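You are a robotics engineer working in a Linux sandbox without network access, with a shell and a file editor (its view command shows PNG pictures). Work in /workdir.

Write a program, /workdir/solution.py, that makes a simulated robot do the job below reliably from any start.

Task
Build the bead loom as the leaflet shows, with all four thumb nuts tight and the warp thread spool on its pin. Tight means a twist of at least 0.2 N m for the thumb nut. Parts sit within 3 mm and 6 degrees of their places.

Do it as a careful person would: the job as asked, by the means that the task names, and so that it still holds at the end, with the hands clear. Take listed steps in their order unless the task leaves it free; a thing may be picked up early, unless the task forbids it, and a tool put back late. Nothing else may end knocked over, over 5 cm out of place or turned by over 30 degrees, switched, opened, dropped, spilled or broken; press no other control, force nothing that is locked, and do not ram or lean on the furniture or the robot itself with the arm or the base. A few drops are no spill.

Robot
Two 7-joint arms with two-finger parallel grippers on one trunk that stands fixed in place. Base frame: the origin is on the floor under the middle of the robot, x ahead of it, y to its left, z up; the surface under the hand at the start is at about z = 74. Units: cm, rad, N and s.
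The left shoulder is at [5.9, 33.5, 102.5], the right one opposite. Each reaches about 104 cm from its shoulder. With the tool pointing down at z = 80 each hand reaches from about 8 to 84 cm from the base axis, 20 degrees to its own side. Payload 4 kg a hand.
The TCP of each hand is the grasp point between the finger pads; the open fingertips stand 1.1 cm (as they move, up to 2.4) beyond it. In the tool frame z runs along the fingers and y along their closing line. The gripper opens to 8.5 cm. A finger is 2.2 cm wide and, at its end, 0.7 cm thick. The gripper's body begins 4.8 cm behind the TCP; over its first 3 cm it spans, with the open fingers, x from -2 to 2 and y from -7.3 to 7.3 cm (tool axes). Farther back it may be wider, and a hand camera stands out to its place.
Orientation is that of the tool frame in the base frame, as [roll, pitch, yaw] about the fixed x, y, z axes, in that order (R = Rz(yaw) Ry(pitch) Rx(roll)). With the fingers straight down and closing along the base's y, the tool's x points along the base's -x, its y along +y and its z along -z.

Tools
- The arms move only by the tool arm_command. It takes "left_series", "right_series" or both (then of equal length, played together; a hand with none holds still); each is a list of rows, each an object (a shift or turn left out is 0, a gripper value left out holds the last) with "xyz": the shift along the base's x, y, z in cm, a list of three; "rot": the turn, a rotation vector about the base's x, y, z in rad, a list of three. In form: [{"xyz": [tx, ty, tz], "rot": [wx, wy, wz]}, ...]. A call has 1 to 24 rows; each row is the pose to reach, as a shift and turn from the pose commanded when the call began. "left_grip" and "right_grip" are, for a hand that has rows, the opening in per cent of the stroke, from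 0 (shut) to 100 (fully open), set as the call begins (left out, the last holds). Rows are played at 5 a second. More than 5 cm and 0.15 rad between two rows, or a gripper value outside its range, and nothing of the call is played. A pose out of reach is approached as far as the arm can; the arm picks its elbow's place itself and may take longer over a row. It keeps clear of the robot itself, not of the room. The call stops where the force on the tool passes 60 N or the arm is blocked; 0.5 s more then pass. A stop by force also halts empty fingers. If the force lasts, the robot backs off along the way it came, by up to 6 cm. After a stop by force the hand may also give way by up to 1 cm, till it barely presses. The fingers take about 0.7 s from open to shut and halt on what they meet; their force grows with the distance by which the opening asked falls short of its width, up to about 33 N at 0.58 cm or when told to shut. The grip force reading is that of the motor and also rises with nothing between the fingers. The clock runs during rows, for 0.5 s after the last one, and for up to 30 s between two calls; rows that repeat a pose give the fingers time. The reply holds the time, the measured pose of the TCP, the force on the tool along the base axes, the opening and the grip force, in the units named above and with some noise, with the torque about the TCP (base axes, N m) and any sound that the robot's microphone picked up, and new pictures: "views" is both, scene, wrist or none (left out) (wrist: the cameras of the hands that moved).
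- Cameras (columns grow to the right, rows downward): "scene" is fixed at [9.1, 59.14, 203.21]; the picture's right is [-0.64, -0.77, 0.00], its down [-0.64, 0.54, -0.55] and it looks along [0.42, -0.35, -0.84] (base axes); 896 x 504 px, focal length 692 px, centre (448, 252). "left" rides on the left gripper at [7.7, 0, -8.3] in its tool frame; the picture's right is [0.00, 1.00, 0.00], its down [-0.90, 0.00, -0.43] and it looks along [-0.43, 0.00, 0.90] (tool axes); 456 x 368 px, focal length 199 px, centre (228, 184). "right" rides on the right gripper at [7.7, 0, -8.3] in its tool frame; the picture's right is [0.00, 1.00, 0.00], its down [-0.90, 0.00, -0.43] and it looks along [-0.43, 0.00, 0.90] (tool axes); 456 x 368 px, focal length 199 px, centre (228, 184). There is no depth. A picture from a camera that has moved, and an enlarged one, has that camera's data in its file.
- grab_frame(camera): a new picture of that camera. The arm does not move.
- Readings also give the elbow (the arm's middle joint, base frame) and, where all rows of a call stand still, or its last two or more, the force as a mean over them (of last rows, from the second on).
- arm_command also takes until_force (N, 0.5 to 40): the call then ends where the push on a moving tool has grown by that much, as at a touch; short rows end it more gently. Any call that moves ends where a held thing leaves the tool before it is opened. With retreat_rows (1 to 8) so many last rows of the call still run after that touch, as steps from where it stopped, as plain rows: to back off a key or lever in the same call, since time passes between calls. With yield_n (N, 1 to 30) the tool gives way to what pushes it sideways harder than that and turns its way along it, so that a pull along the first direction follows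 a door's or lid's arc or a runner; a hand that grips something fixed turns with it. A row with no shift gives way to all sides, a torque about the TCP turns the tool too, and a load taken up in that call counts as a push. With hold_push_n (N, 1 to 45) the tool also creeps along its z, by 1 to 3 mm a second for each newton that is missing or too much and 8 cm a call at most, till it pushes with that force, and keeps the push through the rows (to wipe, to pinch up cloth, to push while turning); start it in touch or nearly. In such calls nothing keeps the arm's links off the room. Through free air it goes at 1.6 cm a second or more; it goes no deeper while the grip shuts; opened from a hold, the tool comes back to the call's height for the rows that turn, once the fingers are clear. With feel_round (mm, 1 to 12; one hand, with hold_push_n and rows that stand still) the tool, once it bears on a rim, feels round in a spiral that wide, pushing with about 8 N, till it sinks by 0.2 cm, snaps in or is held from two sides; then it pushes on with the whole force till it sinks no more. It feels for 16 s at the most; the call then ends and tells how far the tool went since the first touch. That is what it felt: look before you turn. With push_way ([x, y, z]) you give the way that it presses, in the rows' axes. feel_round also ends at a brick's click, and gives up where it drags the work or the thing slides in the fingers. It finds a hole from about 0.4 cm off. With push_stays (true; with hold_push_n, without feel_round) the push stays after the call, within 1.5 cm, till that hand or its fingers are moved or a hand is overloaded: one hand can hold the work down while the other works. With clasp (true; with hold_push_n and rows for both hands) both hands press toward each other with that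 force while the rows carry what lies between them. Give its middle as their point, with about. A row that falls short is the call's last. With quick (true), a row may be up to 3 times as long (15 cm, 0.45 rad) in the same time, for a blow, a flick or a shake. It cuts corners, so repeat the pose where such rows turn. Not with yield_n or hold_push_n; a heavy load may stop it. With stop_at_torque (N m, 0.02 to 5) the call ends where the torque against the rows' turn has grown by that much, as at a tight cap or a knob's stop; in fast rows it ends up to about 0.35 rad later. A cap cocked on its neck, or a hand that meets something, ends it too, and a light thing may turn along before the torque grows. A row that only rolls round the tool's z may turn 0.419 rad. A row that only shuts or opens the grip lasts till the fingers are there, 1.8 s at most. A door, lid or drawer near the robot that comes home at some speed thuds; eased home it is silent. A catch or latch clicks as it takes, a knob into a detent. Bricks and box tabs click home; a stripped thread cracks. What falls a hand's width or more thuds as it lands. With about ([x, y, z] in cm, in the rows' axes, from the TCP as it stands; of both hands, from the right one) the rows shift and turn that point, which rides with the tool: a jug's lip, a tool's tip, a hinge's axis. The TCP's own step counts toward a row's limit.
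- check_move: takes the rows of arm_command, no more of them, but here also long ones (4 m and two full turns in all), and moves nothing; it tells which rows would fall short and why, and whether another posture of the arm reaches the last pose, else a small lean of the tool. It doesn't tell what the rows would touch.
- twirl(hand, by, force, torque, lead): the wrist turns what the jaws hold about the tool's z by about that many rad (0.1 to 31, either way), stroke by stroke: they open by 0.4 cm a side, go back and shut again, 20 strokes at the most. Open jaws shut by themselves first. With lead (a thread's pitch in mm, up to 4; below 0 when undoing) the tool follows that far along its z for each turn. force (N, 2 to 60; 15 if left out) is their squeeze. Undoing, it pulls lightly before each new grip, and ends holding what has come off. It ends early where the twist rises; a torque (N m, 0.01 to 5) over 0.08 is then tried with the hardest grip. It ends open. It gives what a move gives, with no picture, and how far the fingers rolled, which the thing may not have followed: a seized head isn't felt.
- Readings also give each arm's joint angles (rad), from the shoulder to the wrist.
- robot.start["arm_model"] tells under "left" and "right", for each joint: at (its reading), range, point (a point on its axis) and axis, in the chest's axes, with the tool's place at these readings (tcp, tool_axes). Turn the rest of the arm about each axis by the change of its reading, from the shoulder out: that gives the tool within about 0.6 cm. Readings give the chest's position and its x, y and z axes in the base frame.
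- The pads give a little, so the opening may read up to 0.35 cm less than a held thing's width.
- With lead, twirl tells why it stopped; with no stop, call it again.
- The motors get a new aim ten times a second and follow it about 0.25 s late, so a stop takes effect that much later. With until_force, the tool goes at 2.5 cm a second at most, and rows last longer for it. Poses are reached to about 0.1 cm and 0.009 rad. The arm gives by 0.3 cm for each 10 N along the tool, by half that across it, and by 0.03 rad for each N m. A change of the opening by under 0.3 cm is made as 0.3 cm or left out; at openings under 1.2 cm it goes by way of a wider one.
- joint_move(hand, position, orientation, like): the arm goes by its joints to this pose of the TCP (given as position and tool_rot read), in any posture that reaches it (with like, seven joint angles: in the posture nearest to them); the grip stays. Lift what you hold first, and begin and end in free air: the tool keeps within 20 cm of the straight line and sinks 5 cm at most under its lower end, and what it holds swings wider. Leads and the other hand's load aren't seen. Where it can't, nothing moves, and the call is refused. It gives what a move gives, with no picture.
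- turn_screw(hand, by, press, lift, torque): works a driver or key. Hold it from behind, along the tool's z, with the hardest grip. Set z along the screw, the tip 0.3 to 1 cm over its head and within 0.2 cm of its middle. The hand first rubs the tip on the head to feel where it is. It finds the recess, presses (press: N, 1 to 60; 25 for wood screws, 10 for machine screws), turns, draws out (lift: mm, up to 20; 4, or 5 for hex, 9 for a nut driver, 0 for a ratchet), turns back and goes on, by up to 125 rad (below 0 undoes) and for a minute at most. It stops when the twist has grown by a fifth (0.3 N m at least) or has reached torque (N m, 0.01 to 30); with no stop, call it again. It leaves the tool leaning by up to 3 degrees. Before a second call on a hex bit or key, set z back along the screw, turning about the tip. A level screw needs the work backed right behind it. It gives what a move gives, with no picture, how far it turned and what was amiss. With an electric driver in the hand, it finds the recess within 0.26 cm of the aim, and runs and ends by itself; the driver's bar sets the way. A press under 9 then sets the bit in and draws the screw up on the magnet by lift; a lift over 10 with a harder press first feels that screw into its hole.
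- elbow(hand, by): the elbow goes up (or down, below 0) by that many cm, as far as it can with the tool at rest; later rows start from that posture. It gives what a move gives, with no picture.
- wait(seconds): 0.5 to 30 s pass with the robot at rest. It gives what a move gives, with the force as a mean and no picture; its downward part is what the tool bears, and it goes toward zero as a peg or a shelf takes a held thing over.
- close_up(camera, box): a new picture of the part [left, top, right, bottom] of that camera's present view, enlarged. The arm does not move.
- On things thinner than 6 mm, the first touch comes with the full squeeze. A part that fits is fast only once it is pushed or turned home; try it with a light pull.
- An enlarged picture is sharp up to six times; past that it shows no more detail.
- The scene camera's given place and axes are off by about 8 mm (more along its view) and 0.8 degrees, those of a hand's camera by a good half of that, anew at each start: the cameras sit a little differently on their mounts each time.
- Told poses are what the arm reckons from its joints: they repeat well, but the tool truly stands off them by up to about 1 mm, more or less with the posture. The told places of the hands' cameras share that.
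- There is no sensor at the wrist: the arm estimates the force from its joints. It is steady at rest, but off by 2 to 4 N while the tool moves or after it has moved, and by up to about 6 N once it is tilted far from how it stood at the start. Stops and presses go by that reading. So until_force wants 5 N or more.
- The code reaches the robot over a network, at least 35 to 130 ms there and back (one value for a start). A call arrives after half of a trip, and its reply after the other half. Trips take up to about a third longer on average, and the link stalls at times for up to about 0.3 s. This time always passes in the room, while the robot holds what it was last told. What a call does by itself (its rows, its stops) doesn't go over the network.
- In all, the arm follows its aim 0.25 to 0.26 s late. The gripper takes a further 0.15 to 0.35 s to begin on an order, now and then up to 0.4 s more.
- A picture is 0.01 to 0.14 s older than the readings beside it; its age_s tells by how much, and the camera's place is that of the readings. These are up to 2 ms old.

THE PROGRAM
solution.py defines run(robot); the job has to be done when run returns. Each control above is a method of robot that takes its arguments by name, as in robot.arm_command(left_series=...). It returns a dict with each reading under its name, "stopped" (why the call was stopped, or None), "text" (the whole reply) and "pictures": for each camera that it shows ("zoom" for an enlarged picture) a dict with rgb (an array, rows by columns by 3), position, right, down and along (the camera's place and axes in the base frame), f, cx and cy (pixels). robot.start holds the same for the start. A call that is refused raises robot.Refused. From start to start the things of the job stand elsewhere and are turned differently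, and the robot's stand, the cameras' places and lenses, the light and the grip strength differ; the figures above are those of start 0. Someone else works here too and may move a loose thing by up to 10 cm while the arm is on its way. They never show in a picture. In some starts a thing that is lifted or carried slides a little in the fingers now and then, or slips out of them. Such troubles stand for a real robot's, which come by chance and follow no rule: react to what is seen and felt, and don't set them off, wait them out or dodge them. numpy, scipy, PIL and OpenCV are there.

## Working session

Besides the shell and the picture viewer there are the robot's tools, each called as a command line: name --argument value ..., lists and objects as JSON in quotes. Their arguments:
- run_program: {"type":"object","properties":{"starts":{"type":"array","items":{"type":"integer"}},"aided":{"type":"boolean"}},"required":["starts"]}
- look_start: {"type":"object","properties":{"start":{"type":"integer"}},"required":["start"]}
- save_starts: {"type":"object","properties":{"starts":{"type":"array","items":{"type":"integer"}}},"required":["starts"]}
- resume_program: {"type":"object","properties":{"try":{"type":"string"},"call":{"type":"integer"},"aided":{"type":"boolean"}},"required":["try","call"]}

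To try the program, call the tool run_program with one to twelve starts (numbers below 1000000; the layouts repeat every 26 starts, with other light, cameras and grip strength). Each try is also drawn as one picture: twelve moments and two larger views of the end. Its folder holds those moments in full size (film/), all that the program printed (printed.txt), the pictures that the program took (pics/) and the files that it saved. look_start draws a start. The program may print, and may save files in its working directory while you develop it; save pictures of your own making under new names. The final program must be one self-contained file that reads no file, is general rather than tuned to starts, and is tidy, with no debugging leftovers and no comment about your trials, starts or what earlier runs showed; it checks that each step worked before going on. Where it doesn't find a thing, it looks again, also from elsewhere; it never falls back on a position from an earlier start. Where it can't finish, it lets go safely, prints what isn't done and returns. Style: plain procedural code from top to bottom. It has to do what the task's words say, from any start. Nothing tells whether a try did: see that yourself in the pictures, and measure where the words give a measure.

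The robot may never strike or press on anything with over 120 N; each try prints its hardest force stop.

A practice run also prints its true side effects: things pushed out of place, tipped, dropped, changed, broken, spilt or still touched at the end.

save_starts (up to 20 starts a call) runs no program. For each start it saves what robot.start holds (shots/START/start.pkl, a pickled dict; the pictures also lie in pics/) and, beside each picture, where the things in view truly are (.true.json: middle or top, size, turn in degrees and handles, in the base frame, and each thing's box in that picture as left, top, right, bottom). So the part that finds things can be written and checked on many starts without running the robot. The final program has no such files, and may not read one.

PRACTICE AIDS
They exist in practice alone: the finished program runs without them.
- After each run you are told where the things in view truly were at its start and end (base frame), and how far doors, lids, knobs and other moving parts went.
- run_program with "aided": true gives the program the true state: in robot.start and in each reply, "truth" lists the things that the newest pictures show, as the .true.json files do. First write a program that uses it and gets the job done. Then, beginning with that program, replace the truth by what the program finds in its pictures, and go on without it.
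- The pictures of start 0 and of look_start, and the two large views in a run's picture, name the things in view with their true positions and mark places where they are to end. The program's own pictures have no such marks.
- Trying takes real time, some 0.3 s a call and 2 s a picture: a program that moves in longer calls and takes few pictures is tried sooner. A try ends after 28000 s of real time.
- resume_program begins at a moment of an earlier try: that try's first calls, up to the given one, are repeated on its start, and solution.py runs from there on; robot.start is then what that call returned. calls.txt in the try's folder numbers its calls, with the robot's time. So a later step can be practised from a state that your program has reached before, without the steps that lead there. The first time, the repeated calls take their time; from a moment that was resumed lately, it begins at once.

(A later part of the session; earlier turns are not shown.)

```bash
cd /workdir && cat src/b_vision.py; ls runs | tail -20; grep -c "didn't get to" runs/029*/log.txt
```

```text
# ---------------------------------------------------------------- pictures

HANDS = ("left", "right")
CAMERA_TILT = 0.4452
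NOMINAL_MOUNT = make_pose((7.68, 0, -8.285), (0, -CAMERA_TILT, 0)) @ make_pose(turn=(0, 0, np.pi / 2))

ON_TABLE = (2, 2, 0, 0, 0, 0.3)  # how far a thing may be off along and about the x, y and z axes
ANY_WAY = (1.5, 1.5, 1.5, 0.4, 0.3, 0.3)

world = {}  # all that is known of the table, the things on it and the hands


def colour_cast(pictures):
    """Gains that make the grey table grey, from whole pictures of one camera."""
    pixels = np.vstack([cv2.blur(p["rgb"], (3, 3))[:200:2, ::2].reshape(-1, 3) for p in pictures]).astype(float)
    pixels = pixels[(pixels.min(1) > 60) & (pixels.max(1) < 248)]
    tints = np.log(pixels / pixels[:, 1:2])
    tint = np.zeros(3)
    for reach in (0.3, 0.15, 0.08, 0.05):
        near = norm(tints - tint) < reach
        if near.any():
            tint = np.median(tints[near], 0)
    return np.exp(-tint)


def colour_classes(rgb, gains):
    """The colour class of each pixel, by its hue and saturation."""
    smooth = cv2.GaussianBlur(rgb.astype(np.float32), (0, 0), 0.7)
    clipped = np.clip((smooth.min(2, keepdims=True) - 225) / 25, 0, 1)
    red, green, blue = np.moveaxis(smooth * (gains + (1 - gains) * clipped), 2, 0)
    hue = np.degrees(np.arctan2(green - blue, red - green))
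    strength = np.hypot(green - blue, red - green) / (smooth.max(2) + 25)
    light = smooth.mean(2)
    dark = light / np.percentile(light, 85)
    pale = ((strength < 0.09) & (dark > 0.75)).astype(np.float32)
    table_light = cv2.blur(light * pale, (121, 121)) / (cv2.blur(pale, (121, 121)) + 1e-6)
    glint = (dark > 1.04) & (light > 1.12 * table_light)  # brass under a lamp
    classes = np.where(glint, YELLOW, np.where(dark < 0.4, HAND, GREY)).astype(np.uint8)
    classes[(np.abs(hue) > 140) & (strength > 0.14)] = TEAL
    classes[(hue > 35.5) & (hue < 115) & (strength > 0.13)] = YELLOW
    classes[(hue > 0) & (hue <= 35.5) & (strength > np.where(dark < 0.55, 0.06, 0.09))] = BROWN
    classes[(hue > -50) & (hue <= 4) & (strength > 0.3)] = RED
    return classes


def make_view(hand, picture, width):
    """A picture of a hand's camera, with the place of the tool at that moment."""
    camera = np.eye(4)
    axes = np.stack([picture["right"], picture["down"], picture["along"]], 1)
    camera[:3, :3] = Rotation.from_matrix(axes).as_matrix()
    camera[:3, 3] = picture["position"]
    rgb = np.asarray(picture["rgb"])
    return {"hand": hand, "tool": camera @ inverse(NOMINAL_MOUNT), "f": picture["f"],
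            "centre": np.array([picture["cx"], picture["cy"]]), "rgb": rgb.astype(np.float32),
            "classes": colour_classes(rgb, world["gains"][hand]), "width": width, "carried": []}


def camera_of(view):
    return view["tool"] @ world["mount"][view["hand"]]


def to_pixels(view, local):
    """Pixels of points that are given in the camera's frame."""
    return view["centre"] + view["f"] * local[..., :2] / np.maximum(local[..., 2:], 0.5)


def rays_through(view, pixels):
    return np.c_[(pixels - view["centre"]) / view["f"], np.ones(len(pixels))] @ camera_of(view)[:3, :3].T


def sample(image, pixels, mode=cv2.INTER_LINEAR):
    pixels = (pixels - 0.5).astype(np.float32)
    return cv2.remap(image, pixels[..., 0], pixels[..., 1], mode, borderMode=cv2.BORDER_REPLICATE)


def in_picture(view, pixels, margin):
    height, width = view["classes"].shape
    return ((pixels > margin) & (pixels < np.array([width, height]) - margin)).all(-1)


def first_hits(origin, rays, things):
    """For each ray, where it first meets one of the things (in ray lengths), and the colour there."""
    depth, colour = np.full(len(rays), np.inf), np.full(len(rays), -1)
    lengths = norm(rays)
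    for thing in things:
        start, ways = apply(inverse(thing["pose"]), origin), rays @ thing["pose"][:3, :3]

        def passing(ball):
            to_centre = ball["centre"] - start
            return np.nonzero(to_centre @ to_centre - (ways @ to_centre / lengths) ** 2 < ball["radius"] ** 2)[0]

        for solid in thing["shape"]["solids"] if len(passing(thing["shape"])) else ():
            near = passing(solid)
            if len(near) == 0:
                continue
            slope = ways[near] @ solid["normals"].T
            slope[np.abs(slope) < 1e-9] = 1e-9
            cross = (solid["offsets"] - solid["normals"] @ start) / slope
            enter, leave = np.where(slope < 0, cross, -np.inf).max(1), np.where(slope > 0, cross, np.inf).min(1)
            hit = (enter < leave) & (enter > 0) & (enter < depth[near])
            depth[near[hit]], colour[near[hit]] = enter[hit], solid["colour"]
    return depth, colour


def foreground(view):
    """The hand, and what it carried, as they show in its own camera's view."""
    hand = hand_at(view["tool"], view["width"])
    solids = hand["shape"]["solids"]
    return [dict(hand, shape=dict(hand["shape"], solids=solids[:1] + solids[4:]))] + view["carried"]


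# ---------------------------------------------------------------- fitting outlines

def outline(view, thing, others):
    """The points of a thing's outline that should show in the view, with their outward normals in pixels."""
    camera = camera_of(view)
    to_camera = inverse(camera) @ thing["pose"]
    edges, is_rim = thing["shape"]["edges"], thing["shape"]["is_rim"]
    to_eye = inverse(to_camera)[:3, 3] - edges[:, :3]
    facing = (edges[:, 6:9] * to_eye).sum(1) / norm(to_eye), (edges[:, 9:12] * to_eye).sum(1)
    local = apply(to_camera, edges[:, :3])
    keep = np.where(is_rim, facing[0] > 0.3, (facing[0] > 0) != (facing[1] > 0))
    keep &= (edges[:, 12] != GREY) & (local[:, 2] > 2) & in_picture(view, to_pixels(view, local), 4)
    edges, is_rim, local = edges[keep], is_rim[keep], local[keep]
    pixels, own = to_pixels(view, local), edges[:, 12]
    along = to_pixels(view, apply(to_camera, edges[:, :3] + 0.01 * edges[:, 3:6])) - pixels
    normal = along[:, ::-1] * (1, -1) / (norm(along)[:, None] + 1e-12)
    outward = edges[:, 9:12] + edges[:, 6:9] * ~is_rim[:, None]
    outward = to_pixels(view, apply(to_camera, edges[:, :3] + 0.01 * outward)) - pixels
    normal *= np.sign((normal * outward).sum(1))[:, None]
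    scene = [thing] + foreground(view) + without(others, thing)
    depth, outer = first_hits(camera[:3, 3], rays_through(view, pixels + 3 * normal), scene)
    inner = first_hits(camera[:3, 3], rays_through(view, pixels - 2 * normal), scene)[1]
    keep = (norm(along) * local[:, 2] / view["f"] > 0.003) & (inner == own)
    keep &= np.where(is_rim, outer == own, (outer != own) & (depth > local[:, 2] - 0.3))
    return {"points": edges[keep, :3], "pixels": pixels[keep], "normal": normal[keep], "colour": own[keep],
            "is_rim": is_rim[keep], "scale": view["f"] / local[keep, 2]}


def match_edges(view, line, reach):
    """Seeks the edge across each outline point, up to reach (cm) away. Gives its offset in pixels, or nan."""
    if len(line["points"]) == 0:
        return np.zeros(0)
    span = np.maximum(reach * line["scale"], 2.5)
    step = np.maximum(span / 20, 0.5)
    offsets = np.arange(-28, 29) * step[:, None]
    pixels = line["pixels"][:, None] + offsets[..., None] * line["normal"][:, None]
    rgb = sample(view["rgb"], pixels)
    own = (sample(view["classes"], pixels, cv2.INTER_NEAREST) == line["colour"][:, None]).astype(float)
    light = rgb.max(2)
    middle = np.arange(8, 49)
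    inside = np.max([own[:, middle - k] for k in (2, 4, 6)], 0) * 0.5 + (own[:, middle - 4] + own[:, middle - 7]) / 4
    outside = 1 - (own[:, middle + 4] + own[:, middle + 5] + own[:, middle + 7]) / 3
    darker = light[:, middle + 3] < 0.75 * light[:, middle - 3]
    outside = np.where(line["is_rim"][:, None], np.maximum(outside, darker), outside)
    change = norm(rgb[:, 2:] - rgb[:, :-2]) / np.sqrt(light[:, 1:-1] + 30)
    change = np.pad(change, ((0, 0), (1, 1)))
    peak = (change[:, middle] >= change[:, middle - 1]) & (change[:, middle] > change[:, middle + 1])
    valid = peak & (inside > 0.7) & (outside > 0.6) & (change[:, middle] > 0.4) & in_picture(view, pixels[:, middle], 2)
    valid &= np.abs(offsets[:, middle]) <= span[:, None]
    score = valid * change[:, middle] * inside * outside / (1 + (offsets[:, middle] / span[:, None]) ** 2)
    rows, best = np.arange(len(score)), middle[score.argmax(1)]
    before, top, after = (change[rows, best + k] for k in (-1, 0, 1))
    found = offsets[rows, best] + step * np.clip(0.5 * (before - after) / (before - 2 * top + after - 1e-9), -0.5, 0.5)
    return np.where(valid.any(1), found, np.nan)


def edge_terms(view, thing, line, target):
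    """Distances (pixels) from outline points to their edges, and their slopes by the thing's and the camera's pose."""
    to_camera = inverse(camera_of(view)) @ thing["pose"]
    local = apply(to_camera, line["points"])
    pixels, normal = to_pixels(view, local), line["normal"]
    slope = np.c_[normal * view["f"], -(normal * (pixels - view["centre"])).sum(1)] / local[:, 2:]
    own = slope @ to_camera[:3, :3]
    return (((target - pixels) * normal).sum(1), np.c_[own, np.cross(line["points"], own)],
            -np.c_[slope, np.cross(local, slope)])


def fit(views, things, freedom, others=(), reaches=(1.2, 0.6, 0.3, 0.15), mount_freedom=None):
    """Moves the things so that their outlines meet the edges in the views.

    freedom tells how far each may be off along and about its own axes, or the base frame's if it is ON_TABLE.
    With mount_freedom, the camera's place on the hand is fitted along with them.
    Each thing gets "support", the share of its outline that each view shows, and "spread", how sure its pose is.
    """
    scene = list(things) + without(others, *things)
    hand = views[0]["hand"]
    priors = [inverse(thing["pose"]) for thing in things] + [inverse(world["mount"][hand])]
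    limits = np.r_[np.tile(freedom, len(things)), mount_freedom if mount_freedom is not None else np.zeros(6)]
    frames = [thing["pose"][:3, :3] if freedom is ON_TABLE else np.eye(3) for thing in things]
    axes = block_diag(*np.repeat(frames, 2, 0), np.eye(6))
    stiffness = axes.T @ np.diag(1 / np.maximum(limits, 1e-4) ** 2) @ axes
    for reach in reaches:
        matches = []
        for number, view in enumerate(views):
            for index, thing in enumerate(things):
                line = outline(view, thing, scene)
                found = match_edges(view, line, reach)
                matches.append((number, index, line, line["pixels"] + found[:, None] * line["normal"]))
        for softness in (1, 0.5, 0.33, 0.25):
            drifts = [prior @ pose for prior, pose in zip(priors, [t["pose"] for t in things] + [world["mount"][hand]])]
            matrix = stiffness.copy()
            vector = -stiffness @ np.concatenate([np.r_[drift[:3, 3], turn_of(drift)] for drift in drifts])
            tally = np.zeros((len(things), 2, len(views)))
            for number, index, line, target in matches:
                miss, by_thing, by_camera = edge_terms(views[number], things[index], line, target)
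                found = np.isfinite(miss)
                miss = np.nan_to_num(miss)
                noise = np.hypot(1.0, 0.07 * line["scale"])
                weight = found / noise ** 2 / (1 + (miss / np.maximum(softness * reach * line["scale"], 0.7)) ** 2) ** 2
                slopes = np.c_[by_thing, by_camera]
                slots = np.r_[6 * index:6 * index + 6, len(limits) - 6:len(limits)]
                matrix[np.ix_(slots, slots)] += slopes.T @ (slopes * weight[:, None])
                vector[slots] += slopes.T @ (weight * miss)
                tally[index, :, number] = (found & (np.abs(miss) < 1 + 0.1 * line["scale"])).sum(), len(miss)
            steps = np.linalg.solve(matrix, vector).reshape(-1, 6)
            for thing, step in zip(things, steps):
                thing["pose"] = thing["pose"] @ make_pose(step[:3], step[3:])
            if mount_freedom is not None:
                world["mount"][hand] = world["mount"][hand] @ make_pose(steps[-1, :3], steps[-1, 3:])
    spreads = np.sqrt(np.diag(np.linalg.inv(matrix))).reshape(-1, 6)
    for thing, (met, expected), spread in zip(things, tally, spreads):
        thing.update(support=met / (expected + 3), spread=spread)


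028_start1004
028_start1005
028_start1006
028_start1007
028_start1008
028_start1009
028_start122
028_start128
029_start1002
029_start1005
029_start1010
029_start1011
029_start1012
029_start1013
029_start1014
029_start1015
029_start1016
029_start1017
029_start1018
029_start122
runs/029_start1002/log.txt:0
runs/029_start1005/log.txt:1
runs/029_start1010/log.txt:0
runs/029_start1011/log.txt:0
runs/029_start1012/log.txt:0
runs/029_start1013/log.txt:17
runs/029_start1014/log.txt:0
runs/029_start1015/log.txt:0
runs/029_start1016/log.txt:0
runs/029_start1017/log.txt:0
runs/029_start1018/log.txt:0
runs/029_start122/log.txt:0
```

```bash
cd /workdir && grep -n -B6 "didn't get to" runs/029_start1013/log.txt | cut -c1-220 | head -120; tail -3 runs/029_start1013/log.txt
```

```text
83-[190 419]    loom 0.90 0.90 0.90 [-0.007  0.018] -0.0010 [0.012 0.008]
84-[190 419]    seated 0.79 [-0.241 -0.111  0.   ] [-0.    -0.    -0.008]
85-[190 419] fit bridge right cost 0.00 [ 32.186 -37.148  75.675] -> [ 45.318 -18.65 ] 3.2 2.4
86-[194 428]    second look 0.45942608122133927
87-[198 436]    short right [ -9.297 -30.577  93.   ] [ 14.1   -25.085   3.641] [-0.469 -0.235  2.929] [-0.56, -0.314, -0.031, 2.531, -0.202, 0.918, 2.777]
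88-[199 436]    short right [ -9.297 -30.577  93.   ] [ 14.1   -25.085   3.641] [-0.469 -0.235  2.929] [-0.56, -0.314, -0.031, 2.531, -0.202, 0.918, 2.777]
89:[199 436] Trying again: the right arm didn't get to where it was sent.
90-[199 436] fit bridge right cost 0.00 [ 32.186 -37.148  75.675] -> [ 45.318 -18.65 ] 3.2 2.4
91-[202 443]    second look 0.4325985798537973
92-[206 452]    short right [ -9.297 -30.577  93.   ] [ 13.816 -24.387   3.528] [-0.467 -0.203  2.857] [-0.3, -0.323, 0.127, 2.531, -0.112, 0.927, 2.686]
93-[207 453]    short right [ -9.297 -30.577  93.   ] [ 13.739 -24.344   3.498] [-0.468 -0.203  2.85 ] [-0.319, -0.323, 0.113, 2.531, -0.119, 0.93, 2.704]
94:[207 453] Trying again: the right arm didn't get to where it was sent.
95-[207 453] fit bridge right cost 0.00 [ 32.186 -37.148  75.675] -> [ 45.318 -18.65 ] 3.2 2.4
96-[210 460]    second look 0.34334146058114123
97-[214 468]    short right [ -9.297 -30.577  93.   ] [ 14.23  -25.142   3.654] [-0.483 -0.233  2.943] [-0.691, -0.307, -0.112, 2.525, -0.236, 0.93, 2.836]
98-[215 469]    short right [ -9.297 -30.577  93.   ] [ 14.23  -25.142   3.654] [-0.483 -0.233  2.943] [-0.691, -0.307, -0.112, 2.525, -0.236, 0.93, 2.836]
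99:[215 469] Trying again: the right arm didn't get to where it was sent.
100-[215 469] fit bridge right cost 0.45 [ 32.186 -37.148  75.675] -> [ 45.318 -18.65 ] 3.2 2.4
101-[218 475]    second look 0.45942608122133927
102-[222 485]    short right [ -9.297 -30.577  93.   ] [ 13.8   -24.335   3.462] [-0.459 -0.202  2.863] [-0.305, -0.332, 0.117, 2.532, -0.11, 0.929, 2.676]
103-[223 486]    short right [ -9.297 -30.577  93.   ] [ 13.797 -24.325   3.461] [-0.46  -0.202  2.864] [-0.307, -0.33, 0.117, 2.532, -0.11, 0.929, 2.676]
104:[223 486] Trying again: the right arm didn't get to where it was sent.
105-[223 486] fit bridge right cost 0.45 [ 32.186 -37.148  75.675] -> [ 45.318 -18.65 ] 3.2 2.4
106-[226 492]    second look 0.3308521099483539
107-[230 502]    short right [ -9.297 -30.577  93.   ] [ 13.67  -24.272   3.398] [-0.463 -0.192  2.849] [-0.25, -0.33, 0.147, 2.531, -0.094, 0.934, 2.651]
108-[231 503]    short right [ -9.297 -30.577  93.   ] [ 13.663 -24.276   3.386] [-0.462 -0.195  2.847] [-0.248, -0.332, 0.148, 2.531, -0.094, 0.934, 2.651]
109:[231 503] Trying again: the right arm didn't get to where it was sent.
110-[231 503] fit bridge right cost 0.00 [ 32.186 -37.148  75.675] -> [ 45.318 -18.65 ] 3.2 2.4
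111-[234 510]    second look 0.23165853198881506
112-[238 517]    short right [ -9.297 -30.577  93.   ] [ 14.109 -24.992   3.675] [-0.472 -0.228  2.938] [-0.579, -0.314, -0.044, 2.531, -0.204, 0.92, 2.779]
113-[239 518]    short right [ -9.297 -30.577  93.   ] [ 14.115 -25.001   3.666] [-0.472 -0.228  2.938] [-0.579, -0.314, -0.045, 2.531, -0.204, 0.92, 2.779]
114:[239 518] Trying again: the right arm didn't get to where it was sent.
115-[239 518] fit bridge right cost 0.45 [ 32.186 -37.148  75.675] -> [ 45.318 -18.65 ] 3.2 2.4
116-[242 525]    second look 0.46509800814999774
117-[246 535]    short right [ -9.297 -30.577  93.   ] [ 13.821 -24.404   3.446] [-0.46  -0.199  2.864] [-0.304, -0.328, 0.113, 2.529, -0.11, 0.93, 2.669]
118-[247 536]    short right [ -9.297 -30.577  93.   ] [ 13.814 -24.407   3.434] [-0.459 -0.2    2.855] [-0.351, -0.326, 0.084, 2.527, -0.124, 0.932, 2.702]
119:[247 536] Trying again: the right arm didn't get to where it was sent.
120-[247 536] fit bridge right cost 0.45 [ 32.186 -37.148  75.675] -> [ 45.318 -18.65 ] 3.2 2.4
121-[250 542]    second look 0.4622362744185612
122-[254 552]    short right [ -9.297 -30.577  93.   ] [ 13.77  -24.383   3.526] [-0.464 -0.208  2.868] [-0.363, -0.328, 0.086, 2.534, -0.131, 0.929, 2.71]
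123-[255 552]    short right [ -9.297 -30.577  93.   ] [ 13.764 -24.396   3.525] [-0.464 -0.209  2.859] [-0.361, -0.326, 0.087, 2.532, -0.131, 0.929, 2.717]
124:[255 552] Trying again: the right arm didn't get to where it was sent.
125-[255 552] fit bridge right cost 0.00 [ 32.186 -37.148  75.675] -> [ 45.318 -18.65 ] 3.2 2.4
126-[258 559]    second look 0.3211211655381082
127-[262 567]    short right [ -9.297 -30.577  93.   ] [ 14.267 -25.223   3.55 ] [-0.483 -0.236  2.946] [-0.712, -0.309, -0.126, 2.522, -0.243, 0.937, 2.845]
128-[263 568]    short right [ -9.297 -30.577  93.   ] [ 14.265 -25.223   3.56 ] [-0.483 -0.236  2.946] [-0.712, -0.309, -0.126, 2.522, -0.243, 0.937, 2.845]
129:[263 568] Trying again: the right arm didn't get to where it was sent.
130-[263 568] fit bridge right cost 0.45 [ 32.186 -37.148  75.675] -> [ 45.318 -18.65 ] 3.2 2.4
131-[266 574]    second look 0.4635639535497916
132-[270 584]    short right [ -9.297 -30.577  93.   ] [ 13.745 -24.29    3.479] [-0.461 -0.196  2.845] [-0.302, -0.326, 0.117, 2.531, -0.108, 0.932, 2.686]
133-[271 585]    short right [ -9.297 -30.577  93.   ] [ 13.748 -24.299   3.48 ] [-0.462 -0.195  2.847] [-0.3, -0.325, 0.117, 2.529, -0.108, 0.932, 2.686]
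134:[271 585] Trying again: the right arm didn't get to where it was sent.
135-[271 585] fit bridge right cost 0.00 [ 32.186 -37.148  75.675] -> [ 45.318 -18.65 ] 3.2 2.4
136-[274 592]    second look 0.2995988011681132
137-[278 600]    short right [ -9.297 -30.577  93.   ] [ 14.103 -25.129   3.611] [-0.485 -0.227  2.936] [-0.653, -0.307, -0.094, 2.525, -0.225, 0.93, 2.815]
138-[279 600]    short right [ -9.297 -30.577  93.   ] [ 14.116 -25.135   3.615] [-0.485 -0.227  2.936] [-0.653, -0.307, -0.094, 2.525, -0.225, 0.93, 2.815]
139:[279 600] Trying again: the right arm didn't get to where it was sent.
140-[279 600] fit bridge right cost 0.45 [ 32.186 -37.148  75.675] -> [ 45.318 -18.65 ] 3.2 2.4
141-[282 607]    second look 0.5371039227160895
142-[286 617]    short right [ -9.297 -30.577  93.   ] [ 13.712 -24.373   3.522] [-0.456 -0.197  2.86 ] [-0.347, -0.326, 0.08, 2.532, -0.12, 0.929, 2.691]
143-[287 618]    short right [ -9.297 -30.577  93.   ] [ 13.724 -24.379   3.525] [-0.456 -0.197  2.86 ] [-0.347, -0.326, 0.08, 2.532, -0.12, 0.929, 2.691]
144:[287 618] Trying again: the right arm didn't get to where it was sent.
145-[287 618] fit bridge right cost 0.00 [ 32.186 -37.148  75.675] -> [ 45.318 -18.65 ] 3.2 2.4
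146-[290 624]    second look 0.4337875084065821
147-[294 632]    short right [ -9.297 -30.577  93.   ] [ 14.195 -25.16    3.604] [-0.484 -0.23   2.946] [-0.714, -0.307, -0.133, 2.522, -0.241, 0.935, 2.84]
148-[295 633]    short right [ -9.297 -30.577  93.   ] [ 14.195 -25.16    3.604] [-0.484 -0.23   2.946] [-0.714, -0.307, -0.133, 2.522, -0.241, 0.935, 2.84]
149:[295 633] Trying again: the right arm didn't get to where it was sent.
150-[295 633] fit bridge right cost 0.45 [ 32.186 -37.148  75.675] -> [ 45.318 -18.65 ] 3.2 2.4
151-[298 639]    second look 0.40593379942145064
152-[302 649]    short right [ -9.297 -30.577  93.   ] [ 13.767 -24.314   3.474] [-0.46  -0.19   2.848] [-0.271, -0.326, 0.131, 2.529, -0.098, 0.93, 2.66]
153-[303 650]    short right [ -9.297 -30.577  93.   ] [ 13.767 -24.314   3.474] [-0.46 -0.19  2.85] [-0.272, -0.325, 0.131, 2.529, -0.098, 0.932, 2.658]
154:[303 650] Trying again: the right arm didn't get to where it was sent.
155-[303 650] fit bridge right cost 0.00 [ 32.186 -37.148  75.675] -> [ 45.318 -18.65 ] 3.2 2.4
156-[306 657]    second look 0.3169774930273004
157-[310 664]    short right [ -9.297 -30.577  93.   ] [ 14.138 -25.064   3.589] [-0.475 -0.238  2.946] [-0.639, -0.318, -0.073, 2.531, -0.223, 0.927, 2.813]
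158-[311 665]    short right [ -9.297 -30.577  93.   ] [ 14.138 -25.064   3.589] [-0.475 -0.238  2.946] [-0.639, -0.318, -0.073, 2.531, -0.223, 0.927, 2.813]
159:[311 665] Trying again: the right arm didn't get to where it was sent.
160-[311 665] fit bridge right cost 0.45 [ 32.186 -37.148  75.675] -> [ 45.318 -18.65 ] 3.2 2.4
161-[314 672]    second look 0.5371039227160895
162-[318 682]    short right [ -9.297 -30.577  93.   ] [ 13.789 -24.42    3.511] [-0.457 -0.201  2.856] [-0.312, -0.328, 0.11, 2.532, -0.113, 0.925, 2.683]
163-[319 682]    short right [ -9.297 -30.577  93.   ] [ 13.805 -24.435   3.515] [-0.457 -0.203  2.858] [-0.312, -0.326, 0.11, 2.531, -0.113, 0.925, 2.683]
164:[319 682] Trying again: the right arm didn't get to where it was sent.
165-[319 682] fit bridge right cost 0.00 [ 32.186 -37.148  75.675] -> [ 45.318 -18.65 ] 3.2 2.4
166-[322 689]    second look 0.42938892202092815
167-[326 697]    short right [ -9.297 -30.577  93.   ] [ 14.236 -25.17    3.676] [-0.477 -0.237  2.94 ] [-0.656, -0.307, -0.089, 2.527, -0.229, 0.925, 2.824]
168-[327 698]    short right [ -9.297 -30.577  93.   ] [ 14.236 -25.17    3.676] [-0.477 -0.237  2.94 ] [-0.656, -0.307, -0.089, 2.527, -0.229, 0.925, 2.824]
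169:[327 698] Trying again: the right arm didn't get to where it was sent.
[596 1885]    inspected spool 0.7899560577526679
[599 1889] The loom is built.
[599 1889] cpu 77
```

```bash
cd /workdir && grep -n -B8 -A3 "didn't get to" runs/029_start1005/log.txt | cut -c1-220 | head -40; cat /tmp/h1.py; cat dev/replay.py; grep -n "def calibrate" -A25 src/c_find.py; grep -n "def confirm" -A25 src/c_find.py
```

```text
41-[111 267]    loom 0.93 0.93 0.93 [0.023 0.016] 0.0010 [0.014 0.008]
42-[111 267]    seated 0.91 [ 0.006  0.026 -0.   ] [ 0.    -0.    -0.003]
43-[111 267] fit roller right cost 1.80 [ 80.37  -13.625  75.269] -> [65.155 26.821] 4.2 3.4
44-[114 272]    seen roller 0.97 [ 80.22  -13.523  75.269] [-0.15   0.103  0.   ]
45-[118 282]    grip right roller 2.39 [-0.06   0.023 -0.001] [ 0.003 -0.002  0.   ] [0.286, 1.031, -0.012, 1.309, 0.449, 0.23, -0.569]
46-[121 289]    held 0.92 0.90 [-0.006 -0.081] -0.034 [0.022 0.071 0.021] w 2.39
47-[122 290]    short right [64.396 26.69  87.094] [ 0.368 -0.2   -0.507] [0.002 0.007 0.002] [0.951, 1.189, 0.033, 0.543, 0.454, 1.0, -0.942]
48-[123 290]    short right [64.396 26.69  87.094] [-0.33   0.182  0.47 ] [-0.    -0.008 -0.002] [0.944, 1.197, 0.03, 0.553, 0.449, 0.993, -0.941]
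49:[123 290] Trying again: the right arm didn't get to where it was sent.
50-[126 297]    held 0.93 0.94 [-0.012 -0.06 ] -0.019 [0.022 0.072 0.022] w 2.39
51-[128 301]    put [-0.017  0.143  0.12 ] 2.39 [0.405, 1.126, -0.637, 1.333, 0.476, 0.339, 0.377]
52-[130 304] fit roller left cost 0.00 [53.    23.    75.269] -> [65.155 26.821] 4.2 3.4
import re,glob,numpy as np,sys
for f in sorted(glob.glob('/workdir/runs/%s_*/log.txt'%sys.argv[1])):
    kind=None; first=False; out={}; m=[]
    for l in open(f):
        if ' mount ' in l: m.append(l.split('mount')[1].strip())
        g=re.search(r'grip (\w+) (\w+)',l)
        if g: kind=g.group(2)+'/'+g.group(1)[0]; first=True
        g=re.search(r'held (\S+) (\S+) \[\s*(\S+)\s+(\S+)\s*\] (\S+)',l)
        if g and first:
            first=False; out.setdefault(kind,[]).append([float(g.group(i)) for i in (1,2,4,5)])
    print(f.split('/')[-2],m)
    print('    ',' | '.join('%s %.2f %.2f z%.2f t%.2f'%(k,*np.median(v,0)) for k,v in out.items()))
exec(open('/workdir/dev/dv.py').read())
import json,os
def loadpic(f):
    p=json.load(open(f[:-4]+'.json')); p['rgb']=np.array(Image.open(f).convert('RGB')); return p
def survey_of(run):
    P={}
    for h in HANDS:
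        fs=sorted(glob.glob('/workdir/runs/%s/pics/*_%s.png'%(run,h)))[:6]
        P[h]=[loadpic(f) for f in fs]
    return P
def ready(P):
    world.update(table=74.0, mount={hand: NOMINAL_MOUNT for hand in HANDS}, top=np.ones(GRID.shape[:2], bool))
    world['gains']={h:colour_cast(P[h]) for h in HANDS}
    print(world['gains'])
    views=[make_view(h,p,8.52) for h in HANDS for p in P[h]]
    return views
def loadsurvey(run):
    S=pickle.load(open('/workdir/runs/%s/survey.pkl'%run,'rb'))
    L=loadlooks(run)
    views=[make_view(h,p,8.52) for h,P in zip(HANDS,S[-2:]) for p in P]
    return views,L
342:def calibrate(views, things, reaches):
343-    """Fits the things and each camera's place on its hand together."""
344-    for hand in HANDS:
345-        own = [view for view in views if view["hand"] == hand]
346-        if own:
347-            fit(own, things, ON_TABLE, reaches=reaches, mount_freedom=(0.6, 0.6, 0.6, 0.012, 0.012, 0.012))
348-
349-
110:def confirm(views, thing, others, freedom=ON_TABLE, reaches=(1.2, 0.6, 0.3, 0.15)):
111-    """Fits one thing to the views. Gives how well the better half of them bears it out, from 0 to 1."""
112-    views, thing["score"] = best_views(views, thing), 0
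113-    if not views:
114-        return 0
115-    fit(views, [thing], freedom, others, reaches)
116-    scores = thing["support"] * np.sqrt([colour_match([view], thing, others) or 0 for view in views])
117-    thing["score"] = np.mean(sorted(scores)[len(scores) // 2:])
118-    return thing["score"]
119-
120-
121-def find_loom(views, loom, known, count):
122-    """The base with all that is on it, at one of so many likeliest places and the right way round; or None."""
123-    poses = likely_poses(colour_shares(views, known, 1.5), "base", 0, count)
124-    poses += [pose @ make_pose(SHAPES["base"]["centre"] * (2, 0, 0), np.pi * UP) for pose in poses]
125-    guesses = [dict(loom, pose=pose) for pose in poses]
126-    guesses = [guess for guess in guesses if confirm(views, guess, known, reaches=(2.0, 1.2, 0.6, 0.3)) > 0.25]
127-    return max(guesses, key=lambda guess: guess["score"] * colour_match(views, guess, known), default=None)
128-
129-
130-def most_plausible(guesses, known):
131-    """The best of those guesses that show well enough and don't overlap a known thing, or None."""
132-    guesses = [guess for guess in guesses
133-               if guess["score"] > LEAST_SCORE[guess["kind"]] and all(gap(guess, thing) > -0.3 for thing in known)]
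134-    return max(guesses, key=lambda guess: guess["score"], default=None)
135-
```

```bash
cd /workdir && sed -n '1,12p;168,200p' runs/029_start1013/log.txt | cut -c1-220; cat dev/dv.py
```

```text
[24 59]    base (np.float64(0.9693331689536482), array([0.948, 0.985, 0.987, 0.964]), array([ 45.842, -12.421,  78.075]), np.float64(1.5015805676250207))
[24 59] leaflet 0.85
[24 59]    found [('side', 0.97), ('side', 0.93), ('rail', 0.99), ('rail', 0.98), ('roller', 0.97), ('roller', 0.96), ('bridge', 0.82), ('bridge', 0.81), ('spool', 0.55), ('nut', 0.85), ('nut', 0.83), ('nut', 0.82), ('nu
[33 110] mount left [ 0.56   0.585 -0.012] [ 0.008 -0.009  0.008]
[43 135] mount right [-0.364 -0.117  0.417] [ 0.001 -0.005 -0.002]
[43 135] fit side left cost 0.00 [54.041 30.885 76.   ] -> [50.565 -9.856] 3.4000000000000004 2.6
[48 152]    seen side 0.98 [53.948 31.049 76.   ] [-0.094  0.164  0.   ]
[52 162]    grip left side 1.6 [-0.019  0.017  0.008] [0.002 0.001 0.002] [0.031, 0.74, -0.012, 1.73, 0.017, 0.67, -0.119]
[55 168]    held 0.94 0.96 [0.004 0.007] 0.005 [0.034 0.041 0.007] w 1.6
[57 170]    held 0.94 0.96 [0.003 0.003] 0.006 [0.034 0.041 0.007] w 1.6
[57 170]    loom 0.96 0.96 0.96 [ 0.098 -0.005] -0.0006 [0.017 0.018]
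[59 172]    held 0.93 0.96 [0.002 0.002] 0.006 [0.034 0.041 0.007] w 1.6
[327 698]    short right [ -9.297 -30.577  93.   ] [ 14.236 -25.17    3.676] [-0.477 -0.237  2.94 ] [-0.656, -0.307, -0.089, 2.527, -0.229, 0.925, 2.824]
[327 698] Trying again: the right arm didn't get to where it was sent.
[327 698] fit bridge right cost 0.45 [ 32.186 -37.148  75.675] -> [ 45.318 -18.65 ] 3.2 2.4
[330 704]    seen bridge 0.66 [ 32.278 -36.996  75.675] [0.091 0.152 0.   ]
[334 714]    grip right bridge 1.4 [ 0.163 -0.177 -0.011] [-0.008 -0.004 -0.003] [-0.894, 1.192, -1.499, 2.532, 1.525, 1.311, -2.182]
[337 719]    held 0.49 0.53 [-0.015  0.082] -0.012 [0.034 0.115 0.03 ] w 1.4
[339 721]    held 0.46 0.44 [0.001 0.132] -0.014 [0.039 0.158 0.047] w 1.4
[339 721]    loom 0.89 0.90 0.89 [-0.099 -0.094] 0.0005 [0.013 0.007]
[341 723]    held 0.55 0.52 [-0.008  0.179] -0.031 [0.035 0.12  0.036] w 1.4
[341 723]    loom 0.88 0.88 0.88 [-0.044 -0.004] -0.0004 [0.01  0.006]
[343 726]    miss [-0.009  0.024] [-0.001 -0.001  0.002]
[344 728]    pushed 0 left -0.04 [0.061 0.074] [-1.   1.5 -1. ]
[348 733]    loom 0.79 0.79 0.79 [ 0.001 -0.026] -0.0007 [0.013 0.008]
[348 733]    seated 0.81 [0.008 0.094 0.   ] [0.    0.    0.006]
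[348 733] fit rail right cost 0.00 [61.088 -4.21  74.6  ] -> [50.562 -9.94 ] 3.4000000000000004 2.6
[351 739]    seen rail 0.99 [61.158 -4.336 74.6  ] [ 0.07  -0.125 -0.   ]
[355 748]    grip right rail 1.6 [-0.04   0.025  0.028] [ 0.     0.004 -0.002] [0.03, 1.475, -1.511, 1.103, 1.456, 1.559, 0.637]
[358 752]    held 0.97 0.97 [0.017 0.022] 0.000 [0.033 0.057 0.009] w 1.6
[360 755]    held 0.97 0.97 [0.025 0.033] -0.005 [0.034 0.057 0.009] w 1.6
[360 755]    loom 0.87 0.89 0.87 [0.051 0.034] -0.0010 [0.013 0.012]
[362 757]    held 0.97 0.97 [0.027 0.037] -0.005 [0.034 0.057 0.009] w 1.6
[362 757]    loom 0.89 0.88 0.89 [0.006 0.012] 0.0006 [0.011 0.009]
[364 759]    miss [0.033 0.002] [-0.004  0.001 -0.001]
[365 762]    pushed 0 left 0.01 [-0.007  0.012] [-0.1  1.5 -0.2]
[369 766]    loom 0.89 0.89 0.89 [-0.    -0.013] 0.0004 [0.019 0.008]
[369 766]    seated 0.98 [-0.021  0.004  0.   ] [-0.    -0.    -0.002]
[369 766] fit rail left cost 0.00 [46.017 38.018 74.6  ] -> [41.556 -9.249] 3.4000000000000004 2.6
[373 778]    seen rail 0.99 [46.01  37.977 74.6  ] [-0.007 -0.041 -0.   ]
[377 787]    grip left rail 1.6 [-0.002  0.027  0.048] [-0.002  0.003  0.001] [-0.147, 0.667, -0.026, 2.005, 0.03, 0.466, 0.023]
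[380 793]    held 0.96 0.97 [-0.008  0.006] 0.004 [0.032 0.053 0.01 ] w 1.6
[382 795]    held 0.94 0.94 [-0.007  0.005] 0.003 [0.031 0.053 0.009] w 1.6
[382 795]    loom 0.94 0.94 0.94 [0.049 0.013] 0.0011 [0.012 0.011]
[384 797]    held 0.95 0.95 [-0.005  0.011] 0.003 [0.032 0.053 0.009] w 1.6
import pickle,glob,sys,time
from PIL import Image
for f in sorted(glob.glob('/workdir/src/[a-c]_*.py')): exec(compile(open(f).read(),f,'exec'))
np.set_printoptions(precision=3,suppress=True,linewidth=170)
KIND={'loom base':'base','loom side':'side','loom top rail':'rail','warp roller':'roller','spring bridge':'bridge','warp thread spool':'spool','thumb nut':'nut'}
def true_thing(t):
    k=KIND[t['name']]; y=np.radians(t['yaw']); c=np.array(t['centre'],float); c[2]=t['foot_top_z'][0]
    if k in('roller','bridge'): y+=np.pi/2
    if k=='roller': c[2]+=1.3
    if k=='base':
        y+=np.pi; c[:2]+=2.85*np.array([np.cos(y),np.sin(y)])
    return make_thing(k,make_pose(c,(0,0,y)))
def loadlog(f):
    L,T=pickle.load(open(f,'rb'))
    world['gains']={h:colour_cast([p for p in L if p['hand']==h and p['tag']=='survey']) for h in HANDS}
    world['mount']={h:NOMINAL_MOUNT.copy() for h in HANDS}; world['table']=74.0; world['top']=np.ones(GRID.shape[:2],bool)
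    V=[dict(make_view(p['hand'],p,p['width']),tag=p['tag']) for p in L]
    return V,[true_thing(t) for t in T if t['name'] in KIND]
PAL=np.array([[128,128,128],[0,200,200],[255,230,0],[120,60,20],[255,0,80],[0,0,0]],np.uint8)
def draw(view,things,others=(),k=1,reach=.15):
    im=cv2.resize(view['rgb'].astype(np.uint8),None,fx=k,fy=k,interpolation=cv2.INTER_CUBIC)
    for t in things:
        l=outline(view,t,list(things)+list(others)); f=match_edges(view,l,reach)
        for p,g,s in zip(l['pixels'],f,l['scale']):
            u,v=(p*k).astype(int); im[max(v-(k>1),0):v+1,max(u-(k>1),0):u+1]=(0,255,0) if abs(g)<1+.1*s else (255,0,255)
    return im
def show(ims,cols=4,out='/tmp/a.png'):
    ims=list(ims); ims+=[ims[0]*0]*(-len(ims)%cols)
    Image.fromarray(np.vstack([np.hstack(ims[i:i+cols]) for i in range(0,len(ims),cols)])).save(out)
def off(a,b):
    d=inverse(b['pose'])@a['pose']; return np.r_[d[:3,3],np.degrees(turn_of(d))]

def loadlooks(run):
    L,g=pickle.load(open('/workdir/runs/%s/looks.pkl'%run,'rb'))
    world['gains']=g; world['table']=74.0; world['top']=np.ones(GRID.shape[:2],bool)
    world['mount']={h:NOMINAL_MOUNT.copy() for h in HANDS}
    for l in L: world['mount'][l['hand']]=l['mount']
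    for l in L:
        v=l['view']=make_view(l['hand'],l['pic'],l['width'])
        if l['held']: v['carried']=[make_thing(l['held'][0],v['tool']@l['held'][1])]
        l['T']=[make_thing(*t) for t in l['things']]
    return L

def loadcase(f):
    c=pickle.load(open(f,'rb'))
    world.update(gains=c['gains'],table=74.0,mount=c['mount'],top=(GRID[...,0]>38)&(GRID[...,0]<100)&(abs(GRID[...,1])<65))
    c['views']=[make_view(l['hand'],l['pic'],l['width']) for l in c['looks']]; c['T']=[make_thing(*t) for t in c['things']]
    return c
```

```bash
cd /workdir && cat src/e_plan.py
```

```text
# ---------------------------------------------------------------- choosing grasps

# For each part: its width in the jaws, and how high in its own frame the fingertips may end.
GRIPS = {"side": (1.6, (1.6, 2.5)), "rail": (1.6, (0.2,)), "roller": (2.4, (-0.95,)), "bridge": (1.4, (1.4,)),
         "nut": (2.55, (0.45,)), "spool": (3.15, (1.8,)), "stud": (0.6, (3.0,))}

# For each part that can be set upright again: its width along x, and where the jaws can take it so.
PIVOTS = {"side": (4.5, ((-12.25, 0, 4.05), (12.25, 0, 4.05))), "bridge": (7.0, ((0, 0, 2.4),)),
          "nut": (2.55, ((0, 0, 1.08),)), "spool": (3.15, ((0, 0, 2.5),))}
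TAKE_MARGINS = (0.3, 0.55, 0.9)  # between each finger and the part
PUT_MARGINS = (0.3, 0.5)


def make_grasp(width, point, tilt, lean=0.0, cost=0.0, across=False):
    """A grasp in a part's frame. The fingertips end at the height of the point; the jaws close along y, or across."""
    tool = make_pose(turn=(lean, 0, 0)) @ tilted((0, 0, 0), 0, tilt)
    tool = make_pose(turn=across * np.pi / 2 * UP) @ tool
    pads = np.array(point) + (np.cos(tilt) + 0.75 * abs(np.sin(tilt))) * UP
    return {"tool": shifted(tool, pads - (tip_reach(width) - 1) * tool[:3, 2]), "width": width, "least": width - 0.3,
            "cost": cost + 3 * abs(tilt) + 12 * abs(lean), "square": lean == 0 and not across, "lie": 0,
            "margin": np.inf}


def upright_grasps(kind):
    """The ways to take an upright part. Those that aren't square only serve to fetch it from afar."""
    width, heights = GRIPS[kind]
    tilts = (0, 0.15, 0.3, 0.45, 0.6, 0.75)
    shifts = (0, 3, -3) if kind in ("side", "rail") else (0,)
    grasps = [make_grasp(width, (x, 0, z), tilt, cost=0.5 * abs(x) + 2 * (z - heights[0]))
              for x in shifts for z in heights for tilt in tilts]
    if kind in ("side", "rail", "bridge"):
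        grasps += [make_grasp(width, (x, 0, heights[0] + 1.25 * abs(lean)), tilt, lean, 0.3 * abs(x))
                   for x in ((0,) if kind == "bridge" else (0, -6, -11)) for tilt in (0, 0.3, 0.6)
                   for lean in (0.15, -0.15, 0.3, -0.3, 0.42, -0.42)]
        grasps += [dict(make_grasp(width, (x, 0, heights[0]), tilt, cost=0.5 * abs(x)), square=False)
                   for x in (-7, -11) for tilt in tilts if kind != "bridge"]
    if kind == "roller":
        grasps += [make_grasp(7.0, (0, 0, z), tilt, cost=3, across=True)
                   for tilt, z in ((0.3, 0.3), (0.5, 0.15), (0.7, 0.05), (0.9, -0.1))]
    if kind == "nut":
        grasps = [dict(grasp, square=index == 0) for index, grasp in enumerate(grasps)]
    return grasps


def pivot_grasps(kind, lie):
    """The ways to take a part that has fallen over, with the jaws closing along the line about which it has to turn.

    The "lie" of each is the angle at which it can set the part down: near enough to upright (to lying, if it is upside
    down) for it to settle there, or else the one that it has.
    """
    width, points = PIVOTS[kind]
    goal = 0 if lie < 2 else LIES[kind][-2]
    grasps = []
    for point, side, swing in product(points, (-1, 1), np.arange(-0.6, 0.8, 0.1)):
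        if kind not in ROUND and side * swing < -0.01:  # its teeth can only be reached from their open side
            continue
        options = []
        for depth in (0.9, 0.6, 0.35, 0.1):
            tool = make_pose(point, (-lie, 0, 0)) @ tilted((0, 0, 0), side * np.pi / 2, swing)
            tool = tool @ make_pose((0, 0, depth - tip_reach(width)))
            clear = [angle for angle in (goal, goal + 0.1, goal + 0.2, goal + 0.28, lie)
                     if -0.65 < swing - side * (lie - angle) < 1.0
                     and lowest([hand_at(resting(kind, angle) @ tool, width)]) > 0.14]
            if lie in clear:
                cost = 2 * abs(swing) + 3 * (0.9 - depth) + (12 if clear[0] == lie else 6 * (clear[0] - goal))
                options.append({"tool": tool, "width": width, "least": width - 0.3, "cost": cost, "square": False,
                                "lie": clear[0], "margin": 0.35 if kind == "side" else np.inf})
        grasps += sorted(options, key=lambda grasp: grasp["cost"])[:1]
    return grasps


def tipping_grasps():
    """The ways to take a rail that stands on its flank, and to set it down past its balance."""
    frames = [make_pose(turn=(-np.pi / 2, 0, 0)) @ make_pose((0, -0.6, -0.8), heading * UP) for heading in (0, np.pi)]
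    return [dict(grasp, tool=frame @ grasp["tool"], square=False, lie=0.85, margin=0.3)
            for frame in frames for grasp in (make_grasp(1.2, (0, 0, 1.1), tilt) for tilt in (0, 0.3, 0.6))]


@lru_cache(maxsize=None)
def plucking_grasps(kind, lie):
    """The ways to take a part across its length at any angle, and to set it down at the same one."""
    grasps = []
    for heading in np.arange(0, turn_period(kind, lie) - 0.01, np.pi / 6 if kind in ROUND else np.pi):
        frame = make_pose(turn=(-lie, 0, 0)) @ make_pose(turn=heading * UP)
        corners = apply(inverse(frame), SHAPES[kind]["corners"])
        low, high = corners.min(0), corners.max(0)
        size, middle = high - low, (low + high) / 2
        shifts = (0, 3, -3, 7, -7) if size[0] > 20 else (0, 2, -2) if size[0] > 10 else (0, 0.5, -0.5)
        for x, depth, tilt, lean in product(shifts, (0.8, 0.55), (0, 0.3, -0.3, 0.6), (0, 0.25, -0.25, 0.5, -0.5)):
            point = (middle[0] + x, middle[1], high[2] - depth * size[2] + 1.25 * abs(lean))
            grasp = make_grasp(size[1] + 0.5 * abs(lean), point, tilt, lean, 12 + 4 * abs(x) / size[0] ** 0.5 - depth)
            grasps.append(dict(grasp, tool=frame @ grasp["tool"], least=0.9, square=False, lie=lie))
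    return grasps


@lru_cache(maxsize=None)
def grasps_of(kind, lie=0):
    if lie == 0:
        return upright_grasps(kind)
    if lie not in LIES[kind]:
        return []
    return pivot_grasps(kind, lie) if kind in PIVOTS else tipping_grasps()


def alike(kind, pose, lie=0):
    """The poses in which the part looks the same as in this one."""
    return [pose @ make_pose(turn=turn * UP) for turn in np.arange(0, 6.28, turn_period(kind, lie))]


def overhead(kind, pose, grasp):
    """The tool's pose at the height of travel, straight over where it holds the part."""
    tool = pose @ grasp["tool"]
    return shifted(tool, max(CARRY - lowest([make_thing(kind, pose), hand_at(tool, grasp["width"])]), 0) * UP)


def reach_cost(hand, kind, pose, grasp):
    tool = pose @ grasp["tool"]
    if norm(wrist_of(hand, tool)) > REACH:
        return np.inf
    return max(strain(hand, tool), strain(hand, overhead(kind, pose, grasp)))


def free_opening(pose, grasp, obstacles, margins):
    """The widest opening, by these margins, with which the hand can come straight down to the grasp; or None."""
    tool, widest = pose @ grasp["tool"], None
    obstacles = sorted(obstacles, key=lambda thing: norm(centre_of(thing) - tool[:3, 3]))
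    for opening in [min(grasp["width"] + 2 * min(margin, grasp["margin"]), STROKE) for margin in margins]:
        hands = [hand_at(shifted(tool, height * UP), opening) for height in (0, 2, 4.5, 8)]
        if lowest(hands[:1]) < 0.1 or any(gap(hand, thing, room) < room for hand in hands for thing in obstacles
                                          for room in [1.2 if thing["kind"] == "leaflet" else 0.12]):
            break
        widest = opening
    return widest


def reachable_ends(hand, kind, pose, grasp, lie=0):
    """The alike poses at which the hand reaches this grasp, each with its cost, the easiest first."""
    ends = [(reach_cost(hand, kind, same, grasp), same) for same in alike(kind, pose, lie)]
    return sorted([end for end in ends if end[0] < np.inf], key=lambda end: end[0])


def free_end(ends, grasp, obstacles, margins):
    """The first of these ends that leaves room for the hand: its pose and the opening; or None."""
    for _, pose in ends:
        opening = free_opening(pose, grasp, obstacles, margins)
        if opening:
            return {"pose": pose, "opening": opening}
    return None


def grasp_cost(hand, grasp):
    """Grasps that have gone wrong before come later."""
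    return grasp["cost"] + 0.5 * world["failures"].count((hand, id(grasp))) ** 2


def plan_direct(parts, seat):
    """The easiest way to take one of these parts and set it in its seat with the same grasp, or None."""
    kind, options = parts[0]["kind"], []
    for hand in HANDS:
        for grasp in [grasp for grasp in grasps_of(kind) if grasp["square"]]:
            puts = reachable_ends(hand, kind, seat, grasp)
            for part in [part for part in parts if puts and part["lie"] == 0]:
                takes = reachable_ends(hand, kind, part["pose"], grasp)
                if takes:
                    distance = norm(centre_of(part) - seat[:3, 3])
                    cost = grasp_cost(hand, grasp) + takes[0][0] + puts[0][0] + 0.02 * distance
                    options.append((cost, hand, part, grasp, takes, puts))
    for _, hand, part, grasp, takes, puts in sorted(options, key=lambda option: option[0]):
        obstacles = without(all_things(), part)
        take = free_end(takes, grasp, obstacles, TAKE_MARGINS)
        put = take and free_end(puts, grasp, obstacles, PUT_MARGINS)
        if put:
            return {"hand": hand, "part": part, "grasp": grasp, "take": take, "put": put}
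    return None


def ways_to_take(parts, things):
    """The ways in which a hand can take one of these parts, the easiest first."""
    options = []
    for part in parts:
        kind, lie = part["kind"], part["lie"]
        grasps = grasps_of(kind, lie) + (plucking_grasps(kind, lie) if lie or is_stray(part) else [])
        for hand, grasp in product(HANDS, grasps):
            takes = reachable_ends(hand, kind, part["pose"], grasp, lie)
            if takes:
                options.append((grasp_cost(hand, grasp) + takes[0][0], hand, part, grasp, takes))
    for _, hand, part, grasp, takes in sorted(options, key=lambda option: option[0]):
        take = free_end(takes, grasp, without(things, part), TAKE_MARGINS)
        if take:
            yield {"hand": hand, "part": part, "grasp": grasp, "take": take}


def free_ground(obstacles):
    """For each cell of the table's map, how far it is to the nearest obstacle or to the table's edge."""
    free = world["top"].astype(np.uint8)
    for thing in obstacles:
        rows, columns = cell_of(apply(thing["pose"], thing["shape"]["corners"]))
        cv2.fillConvexPoly(free, cv2.convexHull(np.c_[columns, rows].astype(np.int32)), 0)
    return cv2.distanceTransform(free, cv2.DIST_L2, 3) * CELL


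def free_spot(hand, kind, pose, grasp, lie, obstacles, onward=()):
    """Where the hand can set the part on the table at this angle, near this pose; or None.

    onward lists hands with grasps, one of which has to reach the part there.
    """
    room, rest = free_ground(obstacles), resting(kind, lie)
    spots = GRID[::8, ::8][room[::8, ::8] > 4]
    found = []
    for spot in spots[np.argsort(norm(spots - pose[:2, 3]))]:
        for turn in np.arange(-3.2, 3, 0.4):
            there = make_pose((*spot, 0), (yaw_of(pose) + turn) * UP) @ rest
            if room[cell_of(apply(there, SHAPES[kind]["edges"][::7, :3]))].min() < 2.5:
                continue
            cost = 0.15 * norm(spot - pose[:2, 3]) + 0.5 * abs(turn) + reach_cost(hand, kind, there, grasp)
            if onward and cost < np.inf:
                sames = alike(kind, there, lie)
                cost += min(strain(other, shifted(same @ way["tool"], CARRY * UP), REACH - 1) + way["cost"]
                            for other, way in onward for same in sames[::len(sames) // 6 + 1])
            if cost < np.inf:
                found.append((cost, there))
        if len(found) > 250:
            break
    put = free_end(sorted(found, key=lambda end: end[0]), grasp, obstacles, PUT_MARGINS)
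    return put and dict(put, lie=lie)


def next_grasps(part, seat):
    """The hands and grasps for a part's next move: to its seat or, if it has fallen over, upright."""
    kind, lie = part["kind"], part["lie"]
    ways = sorted(product(HANDS, grasps_of(kind, lie)), key=lambda way: way[1]["cost"])
    if lie:
        return [(hand, grasp) for hand, grasp in ways if grasp["lie"] != lie][:4]
    return [(hand, grasp) for hand, grasp in ways
            if seat is not None and grasp["square"] and reachable_ends(hand, kind, seat, grasp)][:8]


def plan_relay(parts, seat=None, keep_out=()):
    """A way to move one of these parts to a free spot on the table, setting it upright if need be; or None."""
    tried = []
    for plan in ways_to_take(parts, all_things()):
        hand, part, grasp = plan["hand"], plan["part"], plan["grasp"]
        if (hand, id(grasp)) not in tried and len(tried) < 12:
            tried.append((hand, id(grasp)))
            onward = next_grasps(part, seat) if grasp["lie"] == part["lie"] else ()
            obstacles = without(all_things(), part) + list(keep_out)
            plan["put"] = free_spot(hand, part["kind"], plan["take"]["pose"], grasp, grasp["lie"], obstacles, onward)
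            if plan["put"]:
                return plan
    return None


def plan_touch(kind, place, grasps, margin):
    """The easiest way to this place in the loom's frame: a hand, a grasp, and the place as it is turned for them."""
    base = world["base"]["pose"]
    options = [(cost + grasp["cost"], hand, grasp, pose) for hand, grasp in product(HANDS, grasps)
               for cost, pose in reachable_ends(hand, kind, base @ place, grasp)]
    for _, hand, grasp, pose in sorted(options, key=lambda option: option[0]):
        if free_opening(pose, grasp, world["loose"] + world["fixtures"], (margin,)):
            return hand, grasp, inverse(base) @ pose
    raise Trouble(f"no hand can get at the {kind}")


def plan_slide(part):
    """A way to draw a part along with the shut fingers on its top, at best to where it can be taken; or None."""
    obstacles, corners = without(all_things(), part), apply(part["pose"], part["shape"]["corners"])
    top, yaw = np.r_[centre_of(part)[:2], corners[:, 2].max()], yaw_of(part["pose"])

    def moved(shift):
        return dict(part, pose=shifted(part["pose"], shift))

    room, options = min(clearance([moved(0.4 * UP)], obstacles), 0.3) - 0.1, []
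    for length, angle in product((1.2, 2.5, 5, 9, 15, 22), yaw + np.arange(12) * np.pi / 6):
        shift = length * np.array([np.cos(angle), np.sin(angle), 0])
        way = [moved(share * shift + 0.4 * UP) for share in np.linspace(0.1, 1.1, 8)]
        if clearance(way, obstacles) > room and world["top"][cell_of(corners + 1.5 * shift)].all():
            freed = sum(any(ways_to_take([moved(share * shift)], obstacles)) for share in (0.4, 0.7, 1))
            options.append((-freed, abs(length - 4) if freed else -length, shift))
    for _, _, shift in sorted(options, key=lambda option: option[:2]):
        for tilt, lean, heading, hand in product((0, 0.3, 0.6), (0, 0.3, -0.3), yaw + np.arange(12) * np.pi / 6, HANDS):
            grasp = make_grasp(0, (0, 0, 0), tilt, lean)
            way = [make_pose(top + share * shift, heading * UP) for share in np.linspace(0, 1, 6)]
            tools = [shifted(pose @ grasp["tool"], height * UP) for pose in way for height in (0, CARRY)]
            if (all(strain(hand, tool) < 3 for tool in tools)
                    and all(free_opening(pose, grasp, obstacles, (0.2,)) for pose in way)):
                return {"hand": hand, "part": part, "tool": tools[0], "shift": shift}
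    return None
```

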